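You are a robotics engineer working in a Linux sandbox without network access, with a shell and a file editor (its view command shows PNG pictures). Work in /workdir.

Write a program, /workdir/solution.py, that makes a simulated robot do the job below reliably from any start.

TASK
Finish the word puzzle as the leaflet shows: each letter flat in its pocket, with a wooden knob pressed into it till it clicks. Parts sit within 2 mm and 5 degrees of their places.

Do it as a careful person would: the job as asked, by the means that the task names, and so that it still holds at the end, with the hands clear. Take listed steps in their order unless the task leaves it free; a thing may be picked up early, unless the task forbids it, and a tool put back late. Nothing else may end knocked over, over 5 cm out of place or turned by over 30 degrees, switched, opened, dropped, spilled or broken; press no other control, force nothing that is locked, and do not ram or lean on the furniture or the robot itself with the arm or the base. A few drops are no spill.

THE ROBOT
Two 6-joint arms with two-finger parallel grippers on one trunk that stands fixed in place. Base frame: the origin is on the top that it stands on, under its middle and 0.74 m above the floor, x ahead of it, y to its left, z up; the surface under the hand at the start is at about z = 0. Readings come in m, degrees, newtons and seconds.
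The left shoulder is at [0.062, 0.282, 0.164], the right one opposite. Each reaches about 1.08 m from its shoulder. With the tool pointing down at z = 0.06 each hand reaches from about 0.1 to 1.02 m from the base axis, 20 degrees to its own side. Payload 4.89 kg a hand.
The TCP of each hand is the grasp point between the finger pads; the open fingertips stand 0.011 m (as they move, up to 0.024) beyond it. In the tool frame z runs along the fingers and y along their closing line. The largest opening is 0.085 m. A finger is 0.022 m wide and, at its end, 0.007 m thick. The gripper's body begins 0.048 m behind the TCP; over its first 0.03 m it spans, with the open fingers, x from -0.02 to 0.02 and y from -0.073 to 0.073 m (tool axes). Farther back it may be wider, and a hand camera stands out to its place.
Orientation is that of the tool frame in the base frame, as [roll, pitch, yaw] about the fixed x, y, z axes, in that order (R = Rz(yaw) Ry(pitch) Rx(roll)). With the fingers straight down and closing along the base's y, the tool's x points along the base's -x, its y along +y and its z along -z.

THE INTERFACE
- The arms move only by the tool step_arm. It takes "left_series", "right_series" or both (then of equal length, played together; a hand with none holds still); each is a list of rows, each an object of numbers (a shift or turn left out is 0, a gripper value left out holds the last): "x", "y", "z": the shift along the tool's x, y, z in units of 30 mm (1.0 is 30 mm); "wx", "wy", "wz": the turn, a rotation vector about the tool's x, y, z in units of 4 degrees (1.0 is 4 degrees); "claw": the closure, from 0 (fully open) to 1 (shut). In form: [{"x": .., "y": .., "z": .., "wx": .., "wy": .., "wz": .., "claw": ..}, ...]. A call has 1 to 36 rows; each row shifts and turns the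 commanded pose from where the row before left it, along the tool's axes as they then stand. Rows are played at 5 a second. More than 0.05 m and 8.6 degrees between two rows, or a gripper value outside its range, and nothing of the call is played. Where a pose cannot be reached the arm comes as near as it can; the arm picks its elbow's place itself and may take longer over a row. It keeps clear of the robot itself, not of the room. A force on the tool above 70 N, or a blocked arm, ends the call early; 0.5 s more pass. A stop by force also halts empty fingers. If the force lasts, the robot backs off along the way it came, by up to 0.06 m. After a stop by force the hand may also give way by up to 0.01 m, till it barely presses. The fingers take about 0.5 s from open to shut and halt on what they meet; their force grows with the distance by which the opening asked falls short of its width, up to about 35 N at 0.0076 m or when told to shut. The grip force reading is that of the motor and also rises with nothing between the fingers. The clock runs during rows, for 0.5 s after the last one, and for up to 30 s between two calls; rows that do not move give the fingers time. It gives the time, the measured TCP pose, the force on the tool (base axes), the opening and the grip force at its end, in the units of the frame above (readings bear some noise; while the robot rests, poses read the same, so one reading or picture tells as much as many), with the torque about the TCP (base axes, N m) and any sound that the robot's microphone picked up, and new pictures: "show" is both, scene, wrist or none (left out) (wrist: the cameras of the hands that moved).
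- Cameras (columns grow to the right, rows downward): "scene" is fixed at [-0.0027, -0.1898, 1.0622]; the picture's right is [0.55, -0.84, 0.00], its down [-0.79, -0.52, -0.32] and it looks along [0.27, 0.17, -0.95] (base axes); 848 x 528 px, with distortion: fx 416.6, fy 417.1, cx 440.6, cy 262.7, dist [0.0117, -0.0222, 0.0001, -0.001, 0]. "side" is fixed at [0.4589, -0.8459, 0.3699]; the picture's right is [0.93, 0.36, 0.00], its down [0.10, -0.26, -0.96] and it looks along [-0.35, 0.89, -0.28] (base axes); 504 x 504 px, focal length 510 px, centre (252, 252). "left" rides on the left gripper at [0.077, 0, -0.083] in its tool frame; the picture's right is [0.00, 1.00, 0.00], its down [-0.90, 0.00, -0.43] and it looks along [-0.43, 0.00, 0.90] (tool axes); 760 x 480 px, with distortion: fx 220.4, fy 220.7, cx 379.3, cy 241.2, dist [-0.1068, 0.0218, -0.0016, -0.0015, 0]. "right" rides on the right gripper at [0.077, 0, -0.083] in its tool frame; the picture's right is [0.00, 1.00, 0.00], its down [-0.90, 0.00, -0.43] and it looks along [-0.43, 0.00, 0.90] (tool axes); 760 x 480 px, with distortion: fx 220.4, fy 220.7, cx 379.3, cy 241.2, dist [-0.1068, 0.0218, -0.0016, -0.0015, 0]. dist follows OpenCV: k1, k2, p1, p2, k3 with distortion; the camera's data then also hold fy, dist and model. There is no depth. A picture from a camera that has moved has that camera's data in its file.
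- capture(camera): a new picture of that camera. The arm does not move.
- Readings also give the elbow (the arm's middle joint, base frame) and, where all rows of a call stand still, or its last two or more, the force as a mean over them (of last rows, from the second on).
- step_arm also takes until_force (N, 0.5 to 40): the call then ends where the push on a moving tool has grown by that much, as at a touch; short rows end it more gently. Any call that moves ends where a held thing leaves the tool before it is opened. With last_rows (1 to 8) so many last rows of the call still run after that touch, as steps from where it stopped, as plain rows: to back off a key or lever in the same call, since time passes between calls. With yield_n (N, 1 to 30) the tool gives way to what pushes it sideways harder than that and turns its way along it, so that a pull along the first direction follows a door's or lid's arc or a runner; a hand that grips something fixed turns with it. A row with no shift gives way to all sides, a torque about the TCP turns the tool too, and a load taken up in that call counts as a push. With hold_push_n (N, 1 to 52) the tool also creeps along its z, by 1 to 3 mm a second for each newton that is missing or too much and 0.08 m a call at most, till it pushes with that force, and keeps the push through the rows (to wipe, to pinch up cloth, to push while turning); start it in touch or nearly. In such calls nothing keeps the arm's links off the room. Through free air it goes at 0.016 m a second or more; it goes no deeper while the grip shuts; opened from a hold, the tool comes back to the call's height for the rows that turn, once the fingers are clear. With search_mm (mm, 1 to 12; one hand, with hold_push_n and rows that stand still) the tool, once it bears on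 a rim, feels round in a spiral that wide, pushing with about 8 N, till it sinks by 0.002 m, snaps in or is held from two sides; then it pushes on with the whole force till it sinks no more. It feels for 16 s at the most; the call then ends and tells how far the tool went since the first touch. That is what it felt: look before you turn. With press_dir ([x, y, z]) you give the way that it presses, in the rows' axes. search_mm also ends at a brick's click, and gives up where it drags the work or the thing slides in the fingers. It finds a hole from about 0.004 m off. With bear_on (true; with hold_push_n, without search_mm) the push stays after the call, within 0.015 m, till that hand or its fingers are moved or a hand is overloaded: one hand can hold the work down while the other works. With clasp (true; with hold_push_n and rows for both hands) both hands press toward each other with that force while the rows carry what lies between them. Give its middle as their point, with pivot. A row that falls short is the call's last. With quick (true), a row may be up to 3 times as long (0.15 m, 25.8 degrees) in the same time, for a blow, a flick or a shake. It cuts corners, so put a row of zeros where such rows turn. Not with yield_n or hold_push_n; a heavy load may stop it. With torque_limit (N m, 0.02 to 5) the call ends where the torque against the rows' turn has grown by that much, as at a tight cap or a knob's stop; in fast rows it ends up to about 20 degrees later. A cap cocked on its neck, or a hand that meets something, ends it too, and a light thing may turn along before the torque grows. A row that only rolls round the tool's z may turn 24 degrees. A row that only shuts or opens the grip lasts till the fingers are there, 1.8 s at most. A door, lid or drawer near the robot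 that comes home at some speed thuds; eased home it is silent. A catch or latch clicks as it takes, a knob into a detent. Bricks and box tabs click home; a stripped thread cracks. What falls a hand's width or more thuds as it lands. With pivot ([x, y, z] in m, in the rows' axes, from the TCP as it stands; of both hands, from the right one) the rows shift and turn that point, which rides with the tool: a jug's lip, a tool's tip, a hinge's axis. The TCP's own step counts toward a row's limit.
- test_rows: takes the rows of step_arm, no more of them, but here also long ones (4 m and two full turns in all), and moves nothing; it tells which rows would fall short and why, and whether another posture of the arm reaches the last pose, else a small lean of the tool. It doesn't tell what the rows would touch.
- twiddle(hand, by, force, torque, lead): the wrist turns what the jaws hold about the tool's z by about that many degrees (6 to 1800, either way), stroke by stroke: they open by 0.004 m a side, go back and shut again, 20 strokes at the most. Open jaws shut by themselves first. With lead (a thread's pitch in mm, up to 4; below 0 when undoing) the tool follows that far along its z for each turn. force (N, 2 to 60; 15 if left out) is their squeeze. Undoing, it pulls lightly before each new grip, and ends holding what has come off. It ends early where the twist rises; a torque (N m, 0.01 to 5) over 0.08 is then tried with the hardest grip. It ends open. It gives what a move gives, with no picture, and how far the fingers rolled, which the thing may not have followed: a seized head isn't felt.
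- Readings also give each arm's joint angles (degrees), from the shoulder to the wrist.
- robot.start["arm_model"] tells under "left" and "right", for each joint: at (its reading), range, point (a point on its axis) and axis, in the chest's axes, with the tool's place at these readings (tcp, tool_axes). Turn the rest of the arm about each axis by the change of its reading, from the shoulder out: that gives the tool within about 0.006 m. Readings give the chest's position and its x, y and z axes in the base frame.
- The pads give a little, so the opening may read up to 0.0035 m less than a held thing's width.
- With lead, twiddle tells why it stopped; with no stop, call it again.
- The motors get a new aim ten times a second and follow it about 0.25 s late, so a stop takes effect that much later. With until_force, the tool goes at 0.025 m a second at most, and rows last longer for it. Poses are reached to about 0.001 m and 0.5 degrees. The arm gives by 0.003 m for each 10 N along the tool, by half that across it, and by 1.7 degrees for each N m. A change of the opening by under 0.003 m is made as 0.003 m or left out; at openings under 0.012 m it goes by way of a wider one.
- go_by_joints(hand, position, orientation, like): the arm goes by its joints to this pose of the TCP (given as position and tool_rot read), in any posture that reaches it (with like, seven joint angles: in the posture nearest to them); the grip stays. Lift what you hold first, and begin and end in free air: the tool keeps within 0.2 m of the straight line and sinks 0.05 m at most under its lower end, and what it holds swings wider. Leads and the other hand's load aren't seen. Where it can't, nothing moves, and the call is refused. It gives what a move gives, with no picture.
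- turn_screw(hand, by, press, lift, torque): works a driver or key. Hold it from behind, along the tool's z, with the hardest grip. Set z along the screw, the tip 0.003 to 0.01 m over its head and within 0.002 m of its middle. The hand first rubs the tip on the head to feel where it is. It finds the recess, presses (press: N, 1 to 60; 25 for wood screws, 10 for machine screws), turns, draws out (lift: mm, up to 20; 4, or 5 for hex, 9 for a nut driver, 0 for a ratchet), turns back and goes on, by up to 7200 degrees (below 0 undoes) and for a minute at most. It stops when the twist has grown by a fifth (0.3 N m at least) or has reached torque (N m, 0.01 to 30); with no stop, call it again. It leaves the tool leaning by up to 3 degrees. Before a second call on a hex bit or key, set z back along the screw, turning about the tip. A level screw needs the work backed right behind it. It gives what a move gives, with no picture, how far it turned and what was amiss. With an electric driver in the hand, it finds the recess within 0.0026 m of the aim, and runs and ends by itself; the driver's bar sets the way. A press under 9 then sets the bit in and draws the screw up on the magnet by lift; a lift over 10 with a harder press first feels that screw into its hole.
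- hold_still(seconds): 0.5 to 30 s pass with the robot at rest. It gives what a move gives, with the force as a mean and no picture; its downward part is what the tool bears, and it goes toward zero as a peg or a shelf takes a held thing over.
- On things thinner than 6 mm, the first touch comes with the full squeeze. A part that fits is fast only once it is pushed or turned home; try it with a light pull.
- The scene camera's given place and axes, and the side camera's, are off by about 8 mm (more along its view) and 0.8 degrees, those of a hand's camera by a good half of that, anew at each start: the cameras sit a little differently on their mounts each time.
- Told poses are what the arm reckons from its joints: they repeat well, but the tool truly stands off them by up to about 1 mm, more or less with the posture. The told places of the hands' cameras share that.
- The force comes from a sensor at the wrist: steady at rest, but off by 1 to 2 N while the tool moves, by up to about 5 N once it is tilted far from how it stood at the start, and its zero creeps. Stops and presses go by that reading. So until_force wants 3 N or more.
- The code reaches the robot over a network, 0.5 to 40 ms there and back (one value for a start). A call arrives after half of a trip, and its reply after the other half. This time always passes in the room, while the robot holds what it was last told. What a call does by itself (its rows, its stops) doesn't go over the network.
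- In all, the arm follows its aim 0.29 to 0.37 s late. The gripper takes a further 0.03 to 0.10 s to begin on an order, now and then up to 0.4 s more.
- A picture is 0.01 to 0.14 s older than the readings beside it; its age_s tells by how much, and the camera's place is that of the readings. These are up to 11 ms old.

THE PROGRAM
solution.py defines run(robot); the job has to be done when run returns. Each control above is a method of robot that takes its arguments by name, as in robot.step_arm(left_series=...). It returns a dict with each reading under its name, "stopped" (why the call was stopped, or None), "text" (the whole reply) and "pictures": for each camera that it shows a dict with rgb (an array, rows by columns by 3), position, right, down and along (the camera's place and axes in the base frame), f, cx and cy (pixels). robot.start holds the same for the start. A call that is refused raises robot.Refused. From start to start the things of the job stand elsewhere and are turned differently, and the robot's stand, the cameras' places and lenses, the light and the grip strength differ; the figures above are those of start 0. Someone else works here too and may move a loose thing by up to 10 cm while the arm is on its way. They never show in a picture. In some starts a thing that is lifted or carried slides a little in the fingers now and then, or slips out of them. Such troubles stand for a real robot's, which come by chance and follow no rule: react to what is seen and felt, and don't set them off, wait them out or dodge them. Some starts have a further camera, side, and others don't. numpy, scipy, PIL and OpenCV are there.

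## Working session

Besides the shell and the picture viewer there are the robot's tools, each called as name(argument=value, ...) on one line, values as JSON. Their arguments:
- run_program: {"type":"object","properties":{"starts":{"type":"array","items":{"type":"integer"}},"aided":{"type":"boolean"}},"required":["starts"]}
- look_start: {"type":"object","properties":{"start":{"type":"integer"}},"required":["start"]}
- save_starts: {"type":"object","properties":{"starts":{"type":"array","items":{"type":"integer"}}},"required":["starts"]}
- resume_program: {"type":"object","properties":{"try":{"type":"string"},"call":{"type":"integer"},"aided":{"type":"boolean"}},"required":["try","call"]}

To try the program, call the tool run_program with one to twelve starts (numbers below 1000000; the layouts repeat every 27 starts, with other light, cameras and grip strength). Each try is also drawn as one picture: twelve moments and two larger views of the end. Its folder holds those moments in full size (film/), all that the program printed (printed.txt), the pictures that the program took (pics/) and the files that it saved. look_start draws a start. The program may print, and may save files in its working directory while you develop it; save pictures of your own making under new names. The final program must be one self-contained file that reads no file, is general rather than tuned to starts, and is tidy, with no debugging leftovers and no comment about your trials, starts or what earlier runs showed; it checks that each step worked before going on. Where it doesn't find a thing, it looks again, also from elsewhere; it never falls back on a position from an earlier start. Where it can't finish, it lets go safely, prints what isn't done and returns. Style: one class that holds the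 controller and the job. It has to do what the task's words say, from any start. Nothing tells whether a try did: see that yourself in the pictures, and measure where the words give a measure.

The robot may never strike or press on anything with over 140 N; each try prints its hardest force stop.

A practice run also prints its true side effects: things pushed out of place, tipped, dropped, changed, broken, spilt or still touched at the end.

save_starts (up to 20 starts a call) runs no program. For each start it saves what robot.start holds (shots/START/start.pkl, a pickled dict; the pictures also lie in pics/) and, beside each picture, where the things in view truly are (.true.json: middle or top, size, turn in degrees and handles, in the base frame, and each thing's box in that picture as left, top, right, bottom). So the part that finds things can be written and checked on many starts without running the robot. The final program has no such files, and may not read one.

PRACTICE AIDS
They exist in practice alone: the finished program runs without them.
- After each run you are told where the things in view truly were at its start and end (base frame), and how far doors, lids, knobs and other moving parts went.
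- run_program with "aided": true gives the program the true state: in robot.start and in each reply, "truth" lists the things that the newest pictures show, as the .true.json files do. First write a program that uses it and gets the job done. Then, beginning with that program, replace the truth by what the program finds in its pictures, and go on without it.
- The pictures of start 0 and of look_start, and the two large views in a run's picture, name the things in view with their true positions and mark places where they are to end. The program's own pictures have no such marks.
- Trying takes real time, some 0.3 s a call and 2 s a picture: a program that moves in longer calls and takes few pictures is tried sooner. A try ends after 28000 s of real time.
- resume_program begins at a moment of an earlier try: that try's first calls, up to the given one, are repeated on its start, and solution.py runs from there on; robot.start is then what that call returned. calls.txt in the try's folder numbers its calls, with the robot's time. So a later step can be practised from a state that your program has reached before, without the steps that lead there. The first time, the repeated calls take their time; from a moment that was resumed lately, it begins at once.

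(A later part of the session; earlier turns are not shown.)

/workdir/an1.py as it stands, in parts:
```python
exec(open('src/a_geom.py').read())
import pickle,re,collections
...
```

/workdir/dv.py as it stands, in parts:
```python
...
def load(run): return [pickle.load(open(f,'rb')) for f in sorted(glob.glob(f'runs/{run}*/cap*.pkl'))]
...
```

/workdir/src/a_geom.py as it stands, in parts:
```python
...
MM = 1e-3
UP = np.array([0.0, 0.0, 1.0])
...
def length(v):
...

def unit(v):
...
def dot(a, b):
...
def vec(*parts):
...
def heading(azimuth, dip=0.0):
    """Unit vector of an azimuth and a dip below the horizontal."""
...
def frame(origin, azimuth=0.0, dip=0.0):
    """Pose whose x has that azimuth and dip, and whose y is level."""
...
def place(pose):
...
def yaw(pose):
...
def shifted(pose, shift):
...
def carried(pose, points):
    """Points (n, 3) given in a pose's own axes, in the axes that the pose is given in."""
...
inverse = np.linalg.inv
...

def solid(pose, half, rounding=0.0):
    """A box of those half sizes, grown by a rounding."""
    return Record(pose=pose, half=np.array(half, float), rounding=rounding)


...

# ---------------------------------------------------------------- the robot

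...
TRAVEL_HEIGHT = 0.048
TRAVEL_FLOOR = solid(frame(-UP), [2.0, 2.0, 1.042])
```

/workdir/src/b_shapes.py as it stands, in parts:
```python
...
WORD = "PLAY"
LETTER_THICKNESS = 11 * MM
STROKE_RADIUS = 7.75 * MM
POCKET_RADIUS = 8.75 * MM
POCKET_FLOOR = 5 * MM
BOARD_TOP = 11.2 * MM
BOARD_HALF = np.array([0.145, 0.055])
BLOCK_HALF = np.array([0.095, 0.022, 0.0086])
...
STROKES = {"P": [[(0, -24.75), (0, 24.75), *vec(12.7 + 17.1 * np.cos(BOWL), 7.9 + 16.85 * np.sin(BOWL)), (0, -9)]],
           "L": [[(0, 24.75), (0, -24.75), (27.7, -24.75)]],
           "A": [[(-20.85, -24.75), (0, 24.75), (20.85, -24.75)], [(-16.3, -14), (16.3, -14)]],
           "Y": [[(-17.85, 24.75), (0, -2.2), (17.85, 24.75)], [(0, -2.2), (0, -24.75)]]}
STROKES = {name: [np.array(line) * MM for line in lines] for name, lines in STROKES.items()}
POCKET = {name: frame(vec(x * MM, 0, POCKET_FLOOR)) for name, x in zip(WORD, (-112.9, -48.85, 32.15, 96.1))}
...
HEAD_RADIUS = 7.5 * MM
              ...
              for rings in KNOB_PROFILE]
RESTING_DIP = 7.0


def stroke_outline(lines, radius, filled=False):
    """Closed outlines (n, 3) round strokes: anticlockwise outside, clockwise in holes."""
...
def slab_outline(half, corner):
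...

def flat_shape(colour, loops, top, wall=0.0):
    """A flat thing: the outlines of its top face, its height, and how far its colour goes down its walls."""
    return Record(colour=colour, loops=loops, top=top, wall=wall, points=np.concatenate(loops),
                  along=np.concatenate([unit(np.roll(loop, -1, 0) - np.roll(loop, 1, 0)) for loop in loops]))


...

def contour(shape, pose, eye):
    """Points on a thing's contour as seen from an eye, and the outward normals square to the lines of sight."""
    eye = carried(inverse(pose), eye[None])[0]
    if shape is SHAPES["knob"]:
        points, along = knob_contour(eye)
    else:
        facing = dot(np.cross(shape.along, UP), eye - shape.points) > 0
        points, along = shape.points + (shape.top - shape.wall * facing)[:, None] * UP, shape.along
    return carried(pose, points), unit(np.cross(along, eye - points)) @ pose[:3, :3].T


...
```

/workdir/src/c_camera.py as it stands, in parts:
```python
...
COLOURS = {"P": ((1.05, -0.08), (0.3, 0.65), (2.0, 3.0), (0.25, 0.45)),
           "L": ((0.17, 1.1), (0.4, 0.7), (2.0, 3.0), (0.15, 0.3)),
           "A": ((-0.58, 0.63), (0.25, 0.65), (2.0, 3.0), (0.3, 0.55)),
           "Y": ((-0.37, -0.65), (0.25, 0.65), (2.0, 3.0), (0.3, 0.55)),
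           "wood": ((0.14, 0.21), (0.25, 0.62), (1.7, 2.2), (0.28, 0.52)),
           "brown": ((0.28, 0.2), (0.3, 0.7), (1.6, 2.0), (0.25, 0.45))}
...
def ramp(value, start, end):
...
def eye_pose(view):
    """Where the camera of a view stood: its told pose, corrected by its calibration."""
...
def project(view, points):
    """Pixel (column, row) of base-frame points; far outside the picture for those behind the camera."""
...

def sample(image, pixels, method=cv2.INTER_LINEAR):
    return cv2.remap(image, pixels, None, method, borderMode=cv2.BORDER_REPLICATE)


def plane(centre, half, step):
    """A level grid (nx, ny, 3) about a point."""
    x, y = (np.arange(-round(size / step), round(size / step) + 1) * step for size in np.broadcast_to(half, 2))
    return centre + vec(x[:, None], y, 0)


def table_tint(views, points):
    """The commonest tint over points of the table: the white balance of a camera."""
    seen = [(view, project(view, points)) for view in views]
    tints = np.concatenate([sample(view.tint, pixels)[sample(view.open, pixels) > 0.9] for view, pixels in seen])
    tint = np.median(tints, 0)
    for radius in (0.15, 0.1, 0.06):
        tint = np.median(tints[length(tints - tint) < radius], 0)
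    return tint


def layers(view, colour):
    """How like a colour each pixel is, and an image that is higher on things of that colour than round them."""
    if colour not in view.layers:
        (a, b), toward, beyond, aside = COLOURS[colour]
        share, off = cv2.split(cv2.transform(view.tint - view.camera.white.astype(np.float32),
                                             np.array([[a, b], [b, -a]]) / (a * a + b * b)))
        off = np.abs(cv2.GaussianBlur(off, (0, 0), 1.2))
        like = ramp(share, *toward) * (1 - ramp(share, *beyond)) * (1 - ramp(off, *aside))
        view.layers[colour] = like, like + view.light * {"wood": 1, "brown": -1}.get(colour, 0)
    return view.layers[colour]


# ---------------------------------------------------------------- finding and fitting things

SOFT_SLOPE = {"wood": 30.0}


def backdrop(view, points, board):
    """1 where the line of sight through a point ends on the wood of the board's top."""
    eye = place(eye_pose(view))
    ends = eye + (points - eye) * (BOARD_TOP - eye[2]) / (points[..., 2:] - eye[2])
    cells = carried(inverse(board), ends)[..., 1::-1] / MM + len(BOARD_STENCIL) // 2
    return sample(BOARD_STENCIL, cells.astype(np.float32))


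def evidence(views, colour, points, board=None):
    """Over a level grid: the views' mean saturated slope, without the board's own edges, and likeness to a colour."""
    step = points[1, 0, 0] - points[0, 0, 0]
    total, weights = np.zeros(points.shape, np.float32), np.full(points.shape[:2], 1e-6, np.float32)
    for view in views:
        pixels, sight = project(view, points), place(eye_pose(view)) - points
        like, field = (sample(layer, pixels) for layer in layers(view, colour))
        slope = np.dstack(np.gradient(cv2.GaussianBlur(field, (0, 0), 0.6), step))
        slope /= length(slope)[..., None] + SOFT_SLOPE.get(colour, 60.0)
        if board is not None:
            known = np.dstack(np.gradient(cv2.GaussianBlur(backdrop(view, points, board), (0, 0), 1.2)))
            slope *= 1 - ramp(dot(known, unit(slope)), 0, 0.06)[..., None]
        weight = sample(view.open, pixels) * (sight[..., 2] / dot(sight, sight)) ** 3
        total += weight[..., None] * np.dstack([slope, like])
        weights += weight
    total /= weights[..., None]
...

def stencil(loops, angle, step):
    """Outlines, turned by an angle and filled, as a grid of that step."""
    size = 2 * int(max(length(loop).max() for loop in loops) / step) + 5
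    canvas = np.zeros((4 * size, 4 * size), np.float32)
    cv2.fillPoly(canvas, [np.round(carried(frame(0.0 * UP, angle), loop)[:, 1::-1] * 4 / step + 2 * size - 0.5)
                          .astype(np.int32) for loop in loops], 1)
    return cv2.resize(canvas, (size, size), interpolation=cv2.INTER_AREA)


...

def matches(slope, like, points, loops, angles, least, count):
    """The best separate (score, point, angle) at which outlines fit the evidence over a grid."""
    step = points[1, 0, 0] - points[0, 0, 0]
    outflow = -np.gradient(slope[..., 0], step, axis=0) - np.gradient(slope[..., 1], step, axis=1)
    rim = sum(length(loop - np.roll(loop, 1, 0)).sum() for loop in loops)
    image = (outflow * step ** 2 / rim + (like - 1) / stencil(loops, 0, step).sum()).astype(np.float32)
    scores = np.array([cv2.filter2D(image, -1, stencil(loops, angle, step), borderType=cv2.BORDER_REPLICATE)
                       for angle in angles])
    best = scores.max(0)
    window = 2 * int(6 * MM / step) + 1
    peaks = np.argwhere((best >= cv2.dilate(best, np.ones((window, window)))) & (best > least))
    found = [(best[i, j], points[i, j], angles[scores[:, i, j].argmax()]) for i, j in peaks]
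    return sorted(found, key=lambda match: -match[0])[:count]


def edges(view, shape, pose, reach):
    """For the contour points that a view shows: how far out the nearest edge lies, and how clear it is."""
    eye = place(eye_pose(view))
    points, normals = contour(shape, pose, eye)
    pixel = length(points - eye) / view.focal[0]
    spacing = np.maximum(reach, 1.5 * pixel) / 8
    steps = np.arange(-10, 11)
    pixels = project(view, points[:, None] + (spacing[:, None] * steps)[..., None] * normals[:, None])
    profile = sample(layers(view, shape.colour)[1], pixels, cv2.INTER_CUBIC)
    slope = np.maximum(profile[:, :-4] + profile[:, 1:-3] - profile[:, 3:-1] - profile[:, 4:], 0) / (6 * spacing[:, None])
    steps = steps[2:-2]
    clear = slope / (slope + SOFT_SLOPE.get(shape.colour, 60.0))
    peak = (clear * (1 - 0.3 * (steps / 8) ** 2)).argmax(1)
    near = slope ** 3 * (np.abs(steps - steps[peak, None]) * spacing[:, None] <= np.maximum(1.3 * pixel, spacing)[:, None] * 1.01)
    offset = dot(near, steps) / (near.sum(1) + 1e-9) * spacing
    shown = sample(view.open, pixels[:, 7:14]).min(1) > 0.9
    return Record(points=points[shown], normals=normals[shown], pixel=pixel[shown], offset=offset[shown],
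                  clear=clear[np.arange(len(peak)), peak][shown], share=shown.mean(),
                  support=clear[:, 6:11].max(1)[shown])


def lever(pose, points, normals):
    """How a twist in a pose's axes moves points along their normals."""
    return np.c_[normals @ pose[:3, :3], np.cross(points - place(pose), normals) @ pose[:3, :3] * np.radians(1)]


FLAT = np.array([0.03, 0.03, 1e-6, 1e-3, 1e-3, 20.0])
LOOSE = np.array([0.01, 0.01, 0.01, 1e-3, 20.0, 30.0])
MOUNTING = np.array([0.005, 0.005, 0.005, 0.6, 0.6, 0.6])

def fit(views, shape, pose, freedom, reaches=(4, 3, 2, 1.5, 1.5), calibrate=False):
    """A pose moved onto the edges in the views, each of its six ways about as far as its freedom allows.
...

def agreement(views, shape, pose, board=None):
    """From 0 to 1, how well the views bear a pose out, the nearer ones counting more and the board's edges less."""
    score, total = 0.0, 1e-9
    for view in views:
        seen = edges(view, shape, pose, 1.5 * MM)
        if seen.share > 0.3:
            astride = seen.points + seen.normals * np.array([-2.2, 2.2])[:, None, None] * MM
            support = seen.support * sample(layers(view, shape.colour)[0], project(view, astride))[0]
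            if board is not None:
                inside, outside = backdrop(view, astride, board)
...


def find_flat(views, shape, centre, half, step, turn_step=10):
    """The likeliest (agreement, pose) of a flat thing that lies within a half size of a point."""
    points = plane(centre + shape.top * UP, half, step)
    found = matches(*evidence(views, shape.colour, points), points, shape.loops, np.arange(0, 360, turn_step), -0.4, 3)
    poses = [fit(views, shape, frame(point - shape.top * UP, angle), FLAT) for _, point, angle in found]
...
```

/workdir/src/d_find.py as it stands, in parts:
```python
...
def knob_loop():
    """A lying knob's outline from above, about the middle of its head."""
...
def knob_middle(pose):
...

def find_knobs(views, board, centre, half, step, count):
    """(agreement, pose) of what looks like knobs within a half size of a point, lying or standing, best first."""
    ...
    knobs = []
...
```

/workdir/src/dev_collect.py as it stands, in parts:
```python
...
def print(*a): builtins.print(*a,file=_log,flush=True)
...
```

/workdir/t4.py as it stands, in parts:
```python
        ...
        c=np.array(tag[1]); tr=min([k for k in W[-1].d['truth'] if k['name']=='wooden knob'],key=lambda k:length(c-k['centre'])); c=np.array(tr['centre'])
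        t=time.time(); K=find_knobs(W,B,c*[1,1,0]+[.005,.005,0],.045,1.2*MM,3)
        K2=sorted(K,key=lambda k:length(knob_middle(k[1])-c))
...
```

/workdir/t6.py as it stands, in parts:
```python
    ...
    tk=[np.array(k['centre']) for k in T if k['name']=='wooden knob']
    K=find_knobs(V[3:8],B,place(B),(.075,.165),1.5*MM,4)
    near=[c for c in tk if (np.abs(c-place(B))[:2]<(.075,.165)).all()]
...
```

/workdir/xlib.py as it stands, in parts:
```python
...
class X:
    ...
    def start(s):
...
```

View /workdir/v/a.png

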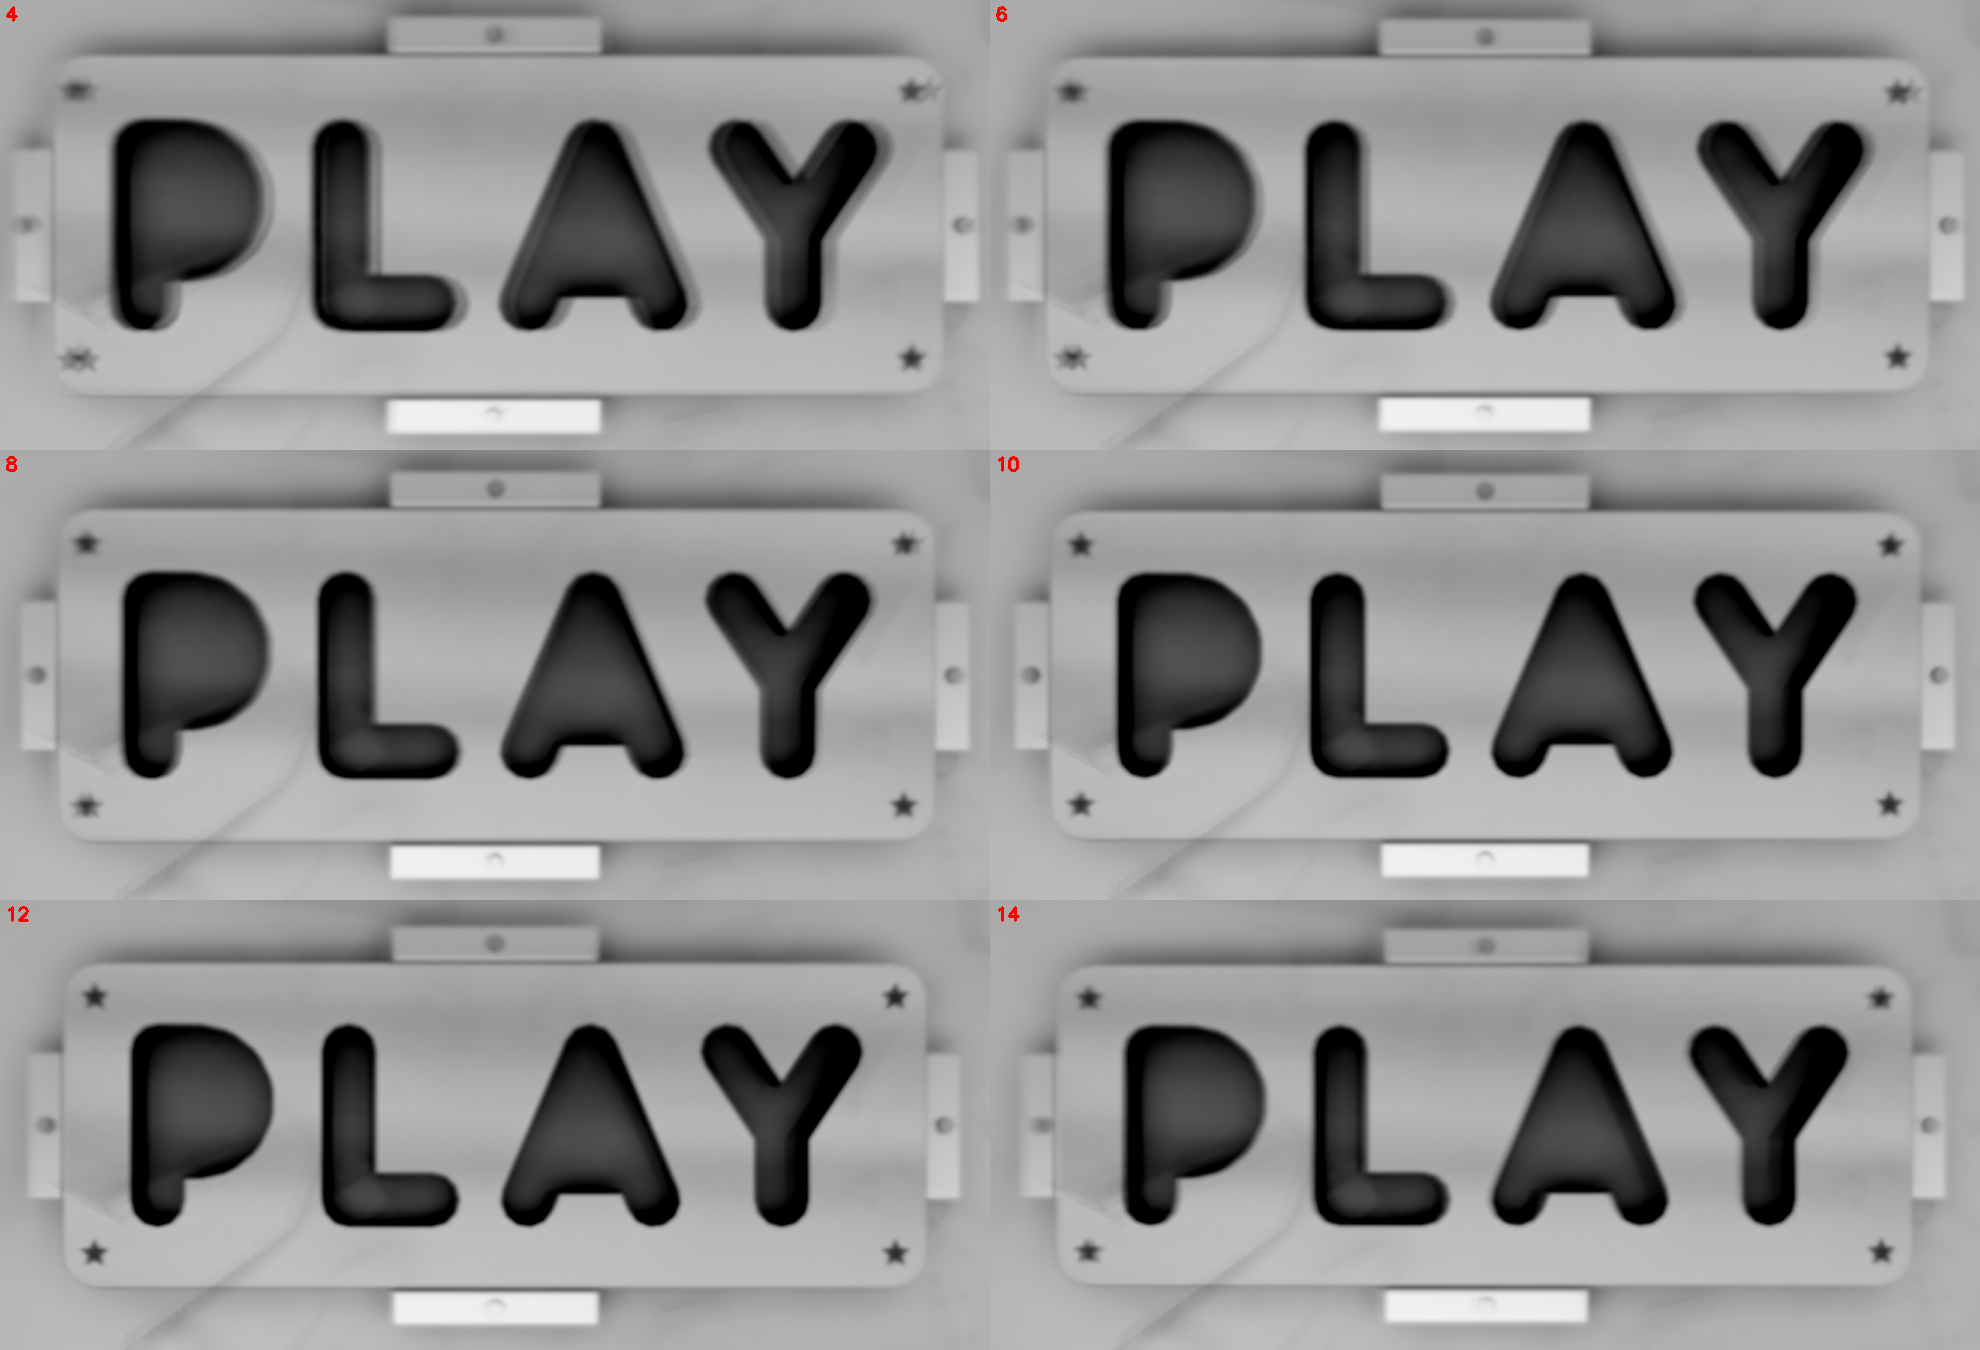

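```bash
cd /workdir && python - <<'EOF'
s=open('src/a_geom.py').read()
old=s[s.index("def solid("):s.index("# ---------------------------------------------------------------- the robot")]
new='''def sample(image, pixels, method=cv2.INTER_LINEAR):
    """An image's values at pixels (..., 2), given as (column, row)."""
    flat = np.float32(pixels).reshape(-1, 2)
    rows = np.resize(flat, (len(flat) // 256 + 1, 256, 2))
    values = cv2.remap(image, rows, None, method, borderMode=cv2.BORDER_REPLICATE)
    return values.reshape(-1, *image.shape[2:])[:len(flat)].reshape(pixels.shape[:-1] + image.shape[2:])


def outline_gap(shape, points):
    """How far outside a flat shape's outline points lie, given in its own axes."""
    return sample(shape.distance, points[..., 1::-1] / MM + len(shape.distance) // 2)


def solid(pose, half, rounding=0.0, shape=None):
    """A box of those half sizes, grown by a rounding; with a shape, only what lies within its outline."""
    return Record(pose=pose, half=np.array(half, float), rounding=rounding, shape=shape)


def solid_gap(points, solids, reach=0.05):
    """Distance of points (..., 3) from the nearest solid, negative inside; exact up to the reach."""
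    flat = points.reshape(-1, 3)
    gap = np.full(len(flat), reach)
    for body in solids:
        local = (flat - place(body.pose)) @ body.pose[:3, :3]
        out = np.abs(local) - body.half
        near = np.flatnonzero(np.maximum(np.maximum(out[:, 0], out[:, 1]), out[:, 2]) < body.rounding + reach)
        out = out[near] if body.shape is None else vec(outline_gap(body.shape, local[near]), out[near, 2])
        gap[near] = np.minimum(gap[near], length(np.maximum(out, 0)) + np.minimum(out.max(-1), 0) - body.rounding)
    return gap.reshape(points.shape[:-1])


def ground(points, solids, inset=0.0):
    """Height of the table, or of the flat things on it, under points."""
    height = np.zeros(points.shape[:-1])
    for body in solids:
        if body.shape is not None:
            over = outline_gap(body.shape, carried(inverse(body.pose), points)) < -inset
            height = np.maximum(height, over * (place(body.pose)[2] + body.half[2]))
    return height


'''
open('src/a_geom.py','w').write(s.replace(old,new))

s=open('src/b_shapes.py').read()
old=s[s.index("def flat_shape("):s.index("def contour(")]
new='''def stencil(loops, angle, step, margin=0.0):
    """Outlines, turned by an angle and filled, as a grid of that step."""
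    size = 2 * int((max(length(loop).max() for loop in loops) + margin) / step) + 5
    canvas = np.zeros((4 * size, 4 * size), np.float32)
    cv2.fillPoly(canvas, [np.round(carried(frame(0.0 * UP, angle), loop)[:, 1::-1] * 4 / step + 2 * size - 0.5)
                          .astype(np.int32) for loop in loops], 1)
    return cv2.resize(canvas, (size, size), interpolation=cv2.INTER_AREA)


def flat_shape(colour, loops, top, wall=0.0, edged=np.s_[:]):
    """A flat thing: the outlines of its top face, its height, and how far its colour goes down its walls.

    Only the edged outlines are looked for in pictures.
    """
    inside = (cv2.resize(stencil(loops, 0, MM, 0.06), None, fx=3, fy=3) > 0.5).astype(np.uint8)
    distance = cv2.distanceTransform(1 - inside, cv2.DIST_L2, 5) - cv2.distanceTransform(inside, cv2.DIST_L2, 5)
    return Record(colour=colour, board=None, loops=loops, top=top, wall=wall, points=np.concatenate(loops[edged]),
                  along=np.concatenate([unit(np.roll(loop, -1, 0) - np.roll(loop, 1, 0)) for loop in loops[edged]]),
                  distance=distance[1::3, 1::3] * MM / 3)


def board_shape(empty_pockets):
    pockets = [stroke_outline(STROKES[name], POCKET_RADIUS, True)[0][::-1] + place(POCKET[name]) * [1, 1, 0]
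               for name in empty_pockets]
    return flat_shape("wood", slab_outline(BOARD_HALF, 12.5 * MM) + pockets, BOARD_TOP)


def knob_shape(board=None):
    """A knob; with the board's pose, the board's own edges are not taken for its contour."""
    return Record(colour="wood", board=board, loops=None)


SHAPES = {name: flat_shape(name, stroke_outline(STROKES[name], STROKE_RADIUS), LETTER_THICKNESS, 9 * MM, np.s_[:1])
          for name in WORD}
SHAPES["block"] = flat_shape("brown", slab_outline(BLOCK_HALF[:2], 4 * MM), 2 * BLOCK_HALF[2], 2 * BLOCK_HALF[2])
SHAPES["board"] = board_shape(WORD)
SHAPES["base"] = flat_shape("wood", slab_outline(BOARD_HALF, 12.5 * MM), POCKET_FLOOR)
SHAPES["stops"] = flat_shape("grey", [slab_outline(np.array(half) * MM, MM)[0] + vec(*middle, 0) * side * MM for side in (-1, 1)
                                      for middle, half in (((0, 62), (35, 6)), ((152, 0), (6, 25)))], 9 * MM)


def flat_solid(name, pose):
    shape = SHAPES[name]
    return solid(shifted(pose, shape.top / 2 * UP), [*np.abs(shape.points[:, :2]).max(0), shape.top / 2], shape=shape)


def knob_solids(pose):
    return [solid(pose @ frame(vec(x, 0, 0) * MM), vec(half, 0, 0) * MM, radius * MM)
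            for x, half, radius in ((0.5, 0.5, 7.5), (9, 4, 6.2), (19, 2, 3))]


def rested(pose, solids):
    """A lying knob, let down on what is under it."""
    poses = frame(place(pose) * [1, 1, 0], yaw(pose), np.arange(-38, 45, 3))
    points = carried(poses, KNOB_POINTS)
    lift = (ground(points, solids, 1.2 * MM) - points[..., 2]).max(1)
    best = np.argmin(lift + 6 * MM * poses[:, 2, 0])
    return shifted(poses[best], lift[best] * UP)


'''
s=s.replace(old,new).replace('if shape is SHAPES["knob"]:','if shape.loops is None:')
s=s.replace("RESTING_DIP = 7.0\n","KNOB_POINTS = np.concatenate([vec(x, *(r * heading(np.arange(0, 360, 30))[:, :2].T)) for x, r in np.array(\n    [(-5, 4.4), (-3, 6.7), (-1, 7.4), (2, 7.4), (5, 6), (9, 5.8), (13, 5.8), (17, 5.7), (20, 2.7), (23, 2.2)]) * MM])\n")
open('src/b_shapes.py','w').write(s)

s=open('src/c_camera.py').read()
s=s.replace(s[s.index("def sample("):s.index("def plane(")],"")
s=s.replace(s[s.index("def stencil("):s.index("def matches(")],"")
old=s[s.index("def layers("):s.index("def matches(")]
new='''def layers(view, colour):
    """How like a colour each pixel is, and an image that is higher on things of that colour than round them."""
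    if colour not in view.layers:
        (a, b), toward, beyond, aside = COLOURS[colour]
        share, off = cv2.split(cv2.transform(view.tint - view.camera.white.astype(np.float32),
                                             np.array([[a, b], [b, -a]]) / (a * a + b * b)))
        off = np.abs(cv2.GaussianBlur(off, (0, 0), 1.2))
        field = like = ramp(share, *toward) * (1 - ramp(share, *beyond)) * (1 - ramp(off, *aside))
        if colour == "wood":
            field = ramp(share, *toward) * (1 - ramp(off, 0.8, 1.5)) + view.light
        view.layers[colour] = like, field - view.light * (colour == "brown")
    return view.layers[colour]


# ---------------------------------------------------------------- finding and fitting things

SOFT_SLOPE = {"wood": 20.0}


def backdrop(view, points, board):
    """How far outside the wood of the board's top the line of sight through a point ends."""
    eye = place(eye_pose(view))
    ends = eye + (points - eye) * (BOARD_TOP - eye[2]) / (points[..., 2:] - eye[2])
    return outline_gap(SHAPES["board"], carried(inverse(board), ends))


def evidence(views, shape, points):
    """Over a level grid: the views' mean saturated slope, and their likeness to a shape's colour."""
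    step = points[1, 0, 0] - points[0, 0, 0]
    total, weights = np.zeros(points.shape, np.float32), np.full(points.shape[:2], 1e-6, np.float32)
    for view in views:
        pixels, sight = project(view, points), place(eye_pose(view)) - points
        like, field = (sample(layer, pixels) for layer in layers(view, shape.colour))
        slope = np.dstack(np.gradient(cv2.GaussianBlur(field, (0, 0), 0.6), step))
        slope /= length(slope)[..., None] + SOFT_SLOPE.get(shape.colour, 60.0)
        if shape.board is not None:
            gap = backdrop(view, points, shape.board)
            known = (np.abs(gap) < 1.7 * step) & (dot(np.dstack(np.gradient(gap, step)), unit(slope)) < -0.6)
            slope[known] = 0
        weight = sample(view.open, pixels) * (sight[..., 2] / dot(sight, sight)) ** 3
        total += weight[..., None] * np.dstack([slope, like])
        weights += weight
    total /= weights[..., None]
    return total[..., :2], total[..., 2]


'''
s=s.replace(old,new)
old=s[s.index("def edges("):s.index("def lever(")]
new='''def edges(view, shape, pose, reach):
    """For the contour points that a view shows: how far out the nearest edge lies, and how clear it is."""
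    eye = place(eye_pose(view))
    points, normals = contour(shape, pose, eye)
    pixel = length(points - eye) / view.focal[0]
    spacing = np.maximum(reach, 1.5 * pixel)[:, None] / 8
    steps = np.arange(-10, 11)
    across = points[:, None] + (spacing * steps)[..., None] * normals[:, None]
    pixels = project(view, across)
    profile = sample(layers(view, shape.colour)[1], pixels, cv2.INTER_CUBIC)
    slope = (profile[:, :-4] + profile[:, 1:-3] - profile[:, 3:-1] - profile[:, 4:]) / (6 * spacing)
    known = np.zeros(slope.shape, bool)
    if shape.board is not None:
        gap = backdrop(view, across, shape.board)
        known = (np.abs(gap[:, 2:-2]) < 2.5 * pixel[:, None]) & (gap[:, 4:] - gap[:, :-4] > 2.4 * spacing)
        slope = cv2.GaussianBlur(slope * ~known, (1, 5), 1.2)
    slope, steps = np.maximum(slope, 0), steps[2:-2]
    clear = slope / (slope + SOFT_SLOPE.get(shape.colour, 60.0))
    peak = (clear * (1 - 0.3 * (steps / 8) ** 2)).argmax(1)
    near = slope ** 3 * (np.abs(steps - steps[peak, None]) <= np.maximum(1.3 * pixel[:, None] / spacing, 1))
    offset = dot(near, steps) / (near.sum(1) + 1e-9) * spacing[:, 0]
    shown = sample(view.open, pixels[:, 7:14]).min(1) > 0.9
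    return Record(points=points[shown], normals=normals[shown], pixel=pixel[shown], offset=offset[shown],
                  clear=clear[np.arange(len(peak)), peak][shown], share=shown.mean(),
                  support=np.maximum(clear[:, 6:11].max(1), 0.35 * known[:, 8])[shown])


'''
s=s.replace(old,new)
old=s[s.index("def agreement("):s.index("def find_flat(")]
new='''def agreement(views, shape, pose):
    """From 0 to 1, how well the views bear a pose out, the nearer ones counting more."""
    score, total = 0.0, 1e-9
    for view in views:
        seen = edges(view, shape, pose, 1.5 * MM)
        if seen.share > 0.3:
            inside = project(view, seen.points - seen.normals * 2.2 * MM)
            weight = seen.share / seen.pixel.mean() ** 3
            score += weight * (seen.support * sample(layers(view, shape.colour)[0], inside)).mean()
            total += weight
    return score / total


'''
s=s.replace(old,new).replace("evidence(views, shape.colour, points)","evidence(views, shape, points)")
s=s.replace("LOOSE = np.array([0.01, 0.01, 0.01, 1e-3, 20.0, 30.0])","LOOSE = np.array([0.01, 0.01, 0.01, 1e-3, 20.0, 30.0])\nRESTING = np.array([0.01, 0.01, 0.3 * MM, 1e-3, 1.0, 30.0])")
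open('src/c_camera.py','w').write(s)
s=open('src/d_find.py').read()
old=s[s.index("def find_knobs("):]
new='''def fit_knob(views, shape, solids, start):
    """(agreement, pose) of a knob near a first guess: standing, or lying on what is under it, or else propped."""
    if abs(start[2, 0]) > 0.9:
        poses, doubts = [fit(views, shape, start, LOOSE)], [0.15]
    else:
        pose = fit(views, shape, rested(start, solids), RESTING, (4, 3, 2))
        pose = fit(views, shape, rested(pose, solids), RESTING, (2, 1.5, 1.5))
        poses, doubts = [pose, fit(views, shape, start, LOOSE)], [0.0, 0.08]
    scores = [agreement(views, shape, pose) - doubt
              - 0.5 * ramp(abs(solid_gap(carried(pose, KNOB_POINTS), solids + [TABLE]).min()), 2 * MM, 8 * MM)
              for pose, doubt in zip(poses, doubts)]
    return max(scores), poses[np.argmax(scores)]


def find_knobs(views, shape, solids, centre, half, step, count):
    """(agreement, pose) of what looks like knobs within a half size of a point, best first."""
    guesses, disc = [], HEAD_RADIUS * heading(np.arange(0, 360, 15))
    for level in np.array([7, 12.5, 18.5, 24]) * MM:
        points = plane(centre * [1, 1, 0] + level * UP, half, step)
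        seen = evidence(views, shape, points)
        for score, point, angle in matches(*seen, points, [knob_loop()], np.arange(0, 360, 15), 0.0, 2 * count):
            guesses.append((score, [frame(point, angle, 15), frame(point + 0.016 * heading(angle), angle + 180, 15)]))
        for score, point, _ in matches(*seen, points, [disc], [0], 0.3, count):
            guesses.append((score - 0.2, [frame(point - 2 * MM * UP, 0, -90), frame(point + 10 * MM * UP, 0, 90)]))
    tried, found = [], []
    for _, starts in sorted(guesses, key=lambda guess: -guess[0]):
        if sum(length(knob_middle(starts[0]) - middle) < 0.016 for middle in tried) < 4 and len(tried) < 5 * count:
            tried.append(knob_middle(starts[0]))
            found += [fit_knob(views, shape, solids, start) for start in starts]
    knobs = []
    for score, pose in sorted(found, key=lambda pair: -pair[0]):
        if all(solid_gap(carried(pose, KNOB_POINTS), knob_solids(other)).min() > -3.5 * MM for _, other in knobs):
            knobs.append((score, pose))
    return knobs
'''
open('src/d_find.py','w').write(s.replace(old,new))
s=open('src/a_geom.py').read()
s=s.replace("TRAVEL_FLOOR =","TABLE = solid(frame(-UP), [2.0, 2.0, 1.0])\nTRAVEL_FLOOR =")
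open('src/a_geom.py','w').write(s)
EOF
cat >> pv.py <<'EOF'
def world(run,V,B):
    import os
    f=f'/tmp/world_{run}.pkl'
    if not os.path.exists(f):
        P={n:find_flat(V[:8],SHAPES[n],vec(.23,.13,0),(.33,.52),3*MM,6)[1] for n in list(WORD)+['block']}
        pickle.dump(P,open(f,'wb'))
    P=pickle.load(open(f,'rb'))
    return [flat_solid(n,B) for n in('board','base','stops')]+[flat_solid(n,p) for n,p in P.items()]
dip=lambda P:-np.degrees(np.arcsin(P[2,0]))
EOF
sed -i 's/K=find_knobs(W,B,c/K=find_knobs(W,knob_shape(B),world(run,V,B),c/; s/SHAPES\[.knob.\]/knob_shape()/' t4.py; sed -i 's/find_knobs(V\[3:8\],B,/find_knobs(V[3:8],knob_shape(B),world(run,V,B),/; s/evidence(V\[3:8\],.wood.,pts,B)/evidence(V[3:8],knob_shape(B),pts)/' t6.py
python -c "
from pv import *
for n in WORD: print(n,[len(l) for l in SHAPES[n].loops])"
python t1.py | cut -c1-170; (python t4.py > /tmp/o4 & python t6.py; wait);  awk '{ if ($2!="z6" && $2!="z7") print; else if ($0 ~ /others \[\]/) n++; else print }' /tmp/o4
```

```text
P [36, 119]
L [130]
A [21, 129]
Y [128]
0 survey 0.93 [ 3.02 -0.37] -90.1 t0.3 | 0.97 [ 1.28 -0.68] -89.97 [ 1.02 -2.75 -0.63] [-0.22 -0.17 -0.18] [0.21 0.21 0.3  0.16 0.2  0.2  0.18 0.13] t0.9
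11 survey 0.81 [-2.08  4.42] -90.3 t0.3 | 0.97 [ 0.08 -0.3 ] -89.96 [-6.36  0.13 -6.97] [-0.47  0.28 -0.42] [0.66 0.35 0.39 0.2  0.21 0.23 0.26 0.24] t0.9
18 survey 0.92 [-4.86 -6.69] -90.2 t0.3 | 0.97 [-0.58 -0.04] -90.06 [4.38 2.78 3.51] [-0.2   0.19 -0.21] [0.33 0.4  0.37 0.17 0.2  0.22 0.23 0.18] t0.9
8 survey 0.90 [-6.71  1.03] -89.8 t0.3 | 0.98 [-1.15 -0.08] -90.02 [-1.05  4.72  5.04] [ 0.07 -0.04  0.23] [0.36 0.4  0.29 0.17 0.25 0.26 0.26 0.19] t0.9
13 survey 0.91 [ -3.76 -10.82] -90.1 t0.3 | 0.95 [1.17 0.29] -90.10 [8.87 2.01 3.83] [-0.24  0.19 -0.04] [0.38 0.51 0.46 0.17 0.22 0.24 0.33 0.21] t0.8
14 survey 0.93 [ 9.24 -2.08] -89.9 t0.3 | 0.97 [-0.   -0.54] -90.09 [-0.29 -5.61  1.73] [0.76 0.12 0.19] [0.26 0.4  0.34 0.15 0.17 0.2  0.17 0.2 ] t0.8
17 survey 0.90 [ 3.52 -0.15] -89.9 t0.3 | 0.97 [-0.23  1.49] -89.95 [ 2.04 -0.77  4.09] [ 0.64 -0.1   0.04] [0.31 0.44 0.42 0.16 0.18 0.19 0.18 0.19] t0.9
19 survey 0.91 [-1.25 -4.91] -89.6 t0.3 | 0.98 [ 0.92 -0.08] -90.02 [ 4.54 -0.3   1.88] [-0.21 -0.08  0.49] [0.19 0.33 0.3  0.18 0.17 0.19 0.19 0.13] t0.8
21 survey 0.86 [-2.5   5.99] -90.2 t0.3 | 0.97 [-0.59  0.26] -90.07 [-4.2  -1.04  5.32] [-0.24 -0.36 -0.17] [0.37 0.47 0.4  0.16 0.2  0.24 0.24 0.17] t0.8
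22 survey 0.92 [-2.98 -6.84] -89.9 t0.3 | 0.97 [ 0.74 -0.01] -90.02 [6.   2.95 3.82] [ 0.11 -0.01  0.13] [0.32 0.33 0.4  0.17 0.2  0.24 0.21 0.16] t0.8
23 survey 0.87 [2.41 0.29] -89.9 t0.3 | 0.97 [0.56 0.28] -89.89 [-2.28  0.94 -3.34] [ 0.28  0.26 -0.01] [0.25 0.19 0.2  0.17 0.22 0.2  0.2  0.12] t0.8
26 survey 0.93 [2.65 2.71] -90.0 t0.3 | 0.97 [-0.73 -0.27] -90.08 [-5.3  -3.84  1.08] [-0.07  0.13  0.15] [0.28 0.36 0.35 0.2  0.2  0.26 0.27 0.22] t0.8
5 survey 0.87 [ 0.67 -3.71] -90.1 t0.3 | 0.97 [ 0.17 -1.  ] -90.09 [ 1.14 -1.54  5.4 ] [0.07 0.21 0.  ] [0.2  0.23 0.21 0.15 0.18 0.2  0.16 0.13] t0.8
57 survey 0.84 [-0.43 -6.9 ] -89.7 t0.3 | 0.98 [ 1.03 -0.56] -89.96 [2.22 0.85 3.9 ] [0.04 0.37 0.64] [0.15 0.18 0.19 0.17 0.19 0.18 0.18 0.13] t0.8
7 survey 0.88 [-1.42 -2.22] -89.9 t0.3 | 0.97 [-0.67 -0.22] -89.98 [-2.54  1.35 -2.68] [-0.06  0.48  0.14] [0.34 0.27 0.25 0.14 0.19 0.18 0.2  0.15] t0.8
9 survey 0.93 [-1.41 -3.74] -89.8 t0.3 | 0.97 [0.77 0.11] -90.10 [2.29 1.85 2.87] [ 0.1  -0.01  0.36] [0.29 0.43 0.4  0.17 0.2  0.18 0.19 0.12] t0.7
0 2 0.79*1.3/18 0.78*1.3/22 0.78*1.3/22 0.78*1.3/22 0.69*5.1/-15 0.68*2.2/7 t5.4
11 1 0.98*1.2/8 0.98*1.2/8 0.98*1.2/8 0.50 0.50 0.49 t5.7
18 1 0.78*1.5/-4 0.77*1.5/-4 0.77*1.5/-4 0.58*7.2/3 0.47 0.46 t5.6
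8 0 0.52 0.52 0.52 0.47 0.43 0.41 t6.8
13 2 0.97*1.1/6 0.77*3.5/-30 0.76*3.5/-30 0.68*3.2/-27 0.67*3.0/-26 0.66*2.9/-24 t6.5
14 1 0.45 0.45 0.42 0.40 0.40 0.39 t7.1
17 2 0.76*4.5/-14 0.75*4.6/-21 0.71*1.1/7 0.71*1.0/6 0.71*1.0/6 0.46 t4.8
19 1 0.58*2.9/7 0.49 0.49 0.46 0.45 0.43 t7.1
21 2 0.98*1.3/7 0.65*5.7/7 0.49 0.49 0.39 0.38 t6.6
22 0 0.48 0.46 0.45 0.44 0.43*5.2/7 0.42 t6.9
23 1 0.80*2.2/-18 0.74 0.72*1.6/-10 0.47 0.47 0.46 t4.4
26 1 0.82*1.4/-89 0.82*1.4/-89 0.70*3.2/84 0.46 0.44 0.42 t6.3
5 1 0.49 0.48 0.48 0.47 0.46 0.46 t4.8
57 0 0.47 0.47 0.46 0.45 0.39 0.38 t4.7
7 1 0.74*1.1/-1 0.74*1.2/-1 0.74*1.2/-1 0.64*5.9/7 0.64*6.0/7 0.47 t4.2
9 1 0.48 0.46 0.46 0.44 0.42 0.41 t7.1
  0 z6 a=0.98 d=[ 0.8 -1.1  0.7] dip 7.0 others ['0.98'] t2.2
  0 z17 a=0.84 d=[ 1.2 -1.1  0.3] dip 7.8 others ['0.84', '0.84', '0.57', '0.47', '0.56', '0.54', '0.47', '0.48', '0.45', '0.47', '0.29'] t1.2
  0 z13 a=0.86 d=[ 0.8 -1.   0.1] dip 20.4 others ['0.86', '0.86', '0.86', '0.86', '0.65', '0.65', '0.68', '0.60', '0.43', '0.43', '0.53', '0.55', '0.45', '0.46', '0.39', '0.42'] t1.3
  0 z6 a=0.98 d=[ 1.  -0.9  0.9] dip 7.0 others ['0.98', '0.98', '0.38', '0.34', '0.36', '0.57', '0.57', '0.39'] t1.1
 11 z6 a=0.98 d=[-0.1 -0.9  0.7] dip 7.2 others ['0.98', '0.49', '0.52', '0.40', '0.52', '0.37', '0.31'] t3.2
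 11 z6 a=0.98 d=[ 0.3 -1.3  0.5] dip 7.3 others ['0.98', '0.00'] t0.5
 11 z6 a=0.98 d=[ 0.7 -0.9  0.2] dip 7.5 others ['0.98', '0.54', '0.56', '0.30', '0.41'] t1.1
 11 z17 a=0.95 d=[ 0.8 -0.6  0.1] dip 12.6 others ['0.95', '0.95', '0.95', '0.95', '0.74', '0.76', '0.72', '0.72', '0.72', '0.43'] t0.9
 18 z6 a=0.98 d=[-0.1 -0.2  0.8] dip 6.6 others ['0.98'] t2.3
 18 z13 a=0.88 d=[-1.  -0.5  0.2] dip -5.3 others ['0.88', '0.88', '0.61', '0.61', '0.61', '0.47', '0.47', '0.60', '0.57', '0.34', '0.36', '0.41'] t1.3
 18 z6 a=0.98 d=[-0.9  0.   1. ] dip 6.4 others ['0.98'] t0.4
 18 z6 a=0.98 d=[-0.6 -0.7  1.3] dip 6.2 others ['0.98'] t0.4
  8 z6 a=0.98 d=[-1.5 -0.4  0.4] dip 7.0 others ['0.98', '0.01', '-0.04', '-0.14', '0.52', '0.58', '0.37', '-0.17', '0.45'] t3.1
  8 z6 a=0.84 d=[-1.9  0.5  0.4] dip 7.0 others ['0.84', '0.84', '0.09', '0.15'] t0.7
  8 z6 a=0.98 d=[-1.9  0.2  0.9] dip 6.7 others ['0.98', '0.98', '0.46', '0.42', '0.33'] t1.4
  8 z6 a=0.98 d=[-2.3 -0.8  0.5] dip 7.1 others ['0.98', '-0.04', '0.55', '0.56', '0.37', '0.39', '0.30', '0.41'] t1.2
 13 z6 a=0.98 d=[1.1 0.4 0.1] dip 8.0 others ['0.98'] t2.7
 13 z6 a=0.98 d=[0.6 0.8 0.7] dip 7.1 others ['0.98', '0.48', '0.48', '0.39', '0.53', '0.57', '0.84', '0.84', '0.84', '0.84', '0.25'] t1.5
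 13 z18 a=0.81 d=[ 0.8  0.1 -0.6] dip 7.3 others ['0.81', '0.58', '0.52', '0.52', '0.53', '-0.09', '-0.11', '-0.04', '-0.12', '0.98', '0.98', '0.98', '0.98', '0.41', '0.42'] t1.6
 13 z7 a=0.98 d=[ 0.9 -0.1  0.7] dip 5.4 others ['0.98', '0.65'] t0.5
 14 z6 a=0.98 d=[ 0.2 -0.9  0.8] dip 6.7 others ['0.98'] t2.7
 14 z6 a=0.98 d=[-0.8 -0.6  0.7] dip 7.0 others ['0.98', '0.64'] t0.4
 14 z6 a=0.98 d=[-0.1 -1.   0.8] dip 6.7 others ['0.98', '0.98'] t0.5
 14 z18 a=0.58 d=[11.8  0.4  0.1] dip 6.8 others ['0.13', '0.12', '0.17', '0.18', '0.30', '0.14', '0.36', '0.33', '0.18'] t1.8
 17 z7 a=0.97 d=[0.1 1.2 0.2] dip 6.4 others ['0.97', '0.97', '0.46', '0.56', '0.36', '0.36', '0.98', '0.98', '0.98', '0.39', '0.38'] t4.0
 17 z6 a=0.98 d=[-0.5  1.2  0.7] dip 6.7 others ['0.98', '0.33', '0.23', '0.31'] t0.8
 17 z18 a=0.83 d=[-0.1  1.7 -0. ] dip 6.7 others ['0.83', '0.82', '0.82', '0.55', '0.46', '0.48', '0.50', '0.52', '0.54', '0.54', '0.49', '0.49', '0.31'] t1.8
 17 z7 a=0.98 d=[-0.5  0.9  0.7] dip 5.3 others ['0.98'] t0.5
 19 z6 a=0.98 d=[0.7 0.2 0.7] dip 6.9 others ['0.98'] t2.7
 19 z18 a=0.71 d=[ 0.3  0.5 -0. ] dip 6.5 others ['0.52', '0.53', '0.52', '0.57', '0.57', '0.39', '0.38', '0.39'] t1.8
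 19 z6 a=0.98 d=[1.  0.7 0.9] dip 6.4 others ['0.98', '0.34', '0.41', '0.11', '0.56', '0.10', '0.33', '0.31'] t1.4
 19 z7 a=0.99 d=[ 0.3  0.  -0.2] dip 6.5 others ['0.99', '0.65'] t0.4
 21 z6 a=0.98 d=[-1.  -0.3  1. ] dip 6.4 others ['0.98', '0.49', '0.49', '0.38', '0.46'] t3.5
 21 z6 a=0.98 d=[-0.5  0.4  0.9] dip 6.1 others ['0.98', '0.98', '0.35', '0.35', '0.34', '0.48', '0.42', '0.36', '0.34'] t1.4
 21 z14 a=0.41 d=[-20.1   4.2   3.6] dip 7.0 others ['0.58', '0.60', '0.52', '0.41', '0.28', '0.32', '0.46', '0.50', '0.40'] t1.6
 21 z6 a=0.89 d=[ 0.1 -0.6  0.2] dip 7.5 others ['0.89', '0.89'] t0.5
 22 z6 a=0.98 d=[ 0.8 -0.2  0.3] dip 7.2 others ['0.98'] t2.5
 22 z17 a=0.96 d=[ 0.8 -0.3 -0.7] dip -10.6 others ['0.96', '0.96'] t0.5
 22 z6 a=0.98 d=[0.4 0.2 0.8] dip 7.0 others ['0.98'] t0.5
 22 z6 a=0.98 d=[ 0.5 -0.5  1.2] dip 6.1 others ['0.98', '0.50', '0.36', '0.48', '0.51'] t1.4
 23 z6 a=0.96 d=[0.7 0.3 1. ] dip 6.1 others ['0.96', '0.96', '0.66', '0.66', '0.39', '0.43', '0.43', '0.43', '0.42', '0.43', '0.41'] t3.4
 23 z6 a=0.98 d=[ 0.1 -0.3  0.5] dip 7.0 others ['0.98', '0.98', '0.98'] t0.8
 23 z17 a=0.97 d=[0.4 0.1 0.8] dip 6.5 others ['0.97', '0.97', '0.97', '0.97'] t0.7
 23 z6 a=0.98 d=[ 0.1 -0.4  0.6] dip 6.5 others ['0.98'] t0.4
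 26 z6 a=0.98 d=[-0.6  0.5  0.8] dip 6.9 others ['0.98'] t2.5
 26 z14 a=0.83 d=[-0.7 -0.   0.1] dip -89.7 others ['0.83', '0.83', '0.83', '0.33', '0.33', '0.33', '0.33', '0.41', '0.35', '0.44', '0.44', '0.52', '0.52', '0.23'] t1.3
 26 z6 a=0.98 d=[-0.3  0.4  0.5] dip 6.9 others ['0.98'] t0.4
 26 z6 a=0.98 d=[ 0.1 -0.1  0.7] dip 7.1 others ['0.98', '0.98'] t0.6
  5 z6 a=0.98 d=[-0.1 -0.6  0. ] dip 7.7 others ['0.98'] t2.5
  5 z18 a=0.58 d=[13.6 18.3 -0.4] dip 7.3 others ['0.58', '0.54', '0.54', '0.46', '0.50', '0.57', '0.58', '0.53', '0.54', '0.43', '0.23'] t1.6
  5 z6 a=0.98 d=[ 0.3 -1.7  0.4] dip 7.3 others ['0.98'] t0.4
  5 z6 a=0.98 d=[ 0.7 -1.6  0.3] dip 7.2 others ['0.98', '0.62'] t0.5
 57 z6 a=0.98 d=[ 1.3 -0.9  1.1] dip 6.1 others ['0.98'] t2.6
 57 z6 a=0.95 d=[ 1.5 -1.1  1.3] dip 6.1 others ['0.95', '0.95'] t0.5
 57 z6 a=0.98 d=[ 1.5 -0.7  0.6] dip 7.2 others ['0.98', '0.98'] t0.6
 57 z6 a=0.98 d=[ 0.5 -0.5  0.4] dip 7.4 others ['0.98', '0.00', '0.00'] t0.6
  7 z6 a=0.98 d=[-0.5 -0.2  0.3] dip 7.5 others ['0.98'] t2.6
  7 z6 a=0.98 d=[-0.5 -0.6  0.7] dip 6.9 others ['0.98'] t0.4
  7 z17 a=0.79 d=[ 0.1 -0.9  0.2] dip 1.2 others ['0.78', '0.78', '0.57', '0.54', '0.54', '0.52', '0.45', '0.26', '0.38', '0.21'] t1.4
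  7 z6 a=0.98 d=[-1.1 -0.5  0.5] dip 7.3 others ['0.98', '0.54', '0.37'] t1.4
  9 z6 a=0.98 d=[1.  0.1 0.2] dip 7.3 others ['0.98', '0.98', '0.98', '0.98'] t2.9
  9 z6 a=0.98 d=[1.2 0.1 0.7] dip 6.7 others ['0.98', '0.66', '0.98', '0.98'] t0.8
  9 z6 a=0.98 d=[ 0.9 -0.6  0.5] dip 7.2 others ['0.98'] t0.5
  9 z18 a=0.66 d=[ 0.2 -0.7 -0.3] dip 7.6 others ['0.66', '0.29', '0.30', '0.34', '0.22', '0.41', '0.36', '0.37', '0.20', '0.30'] t1.8
```

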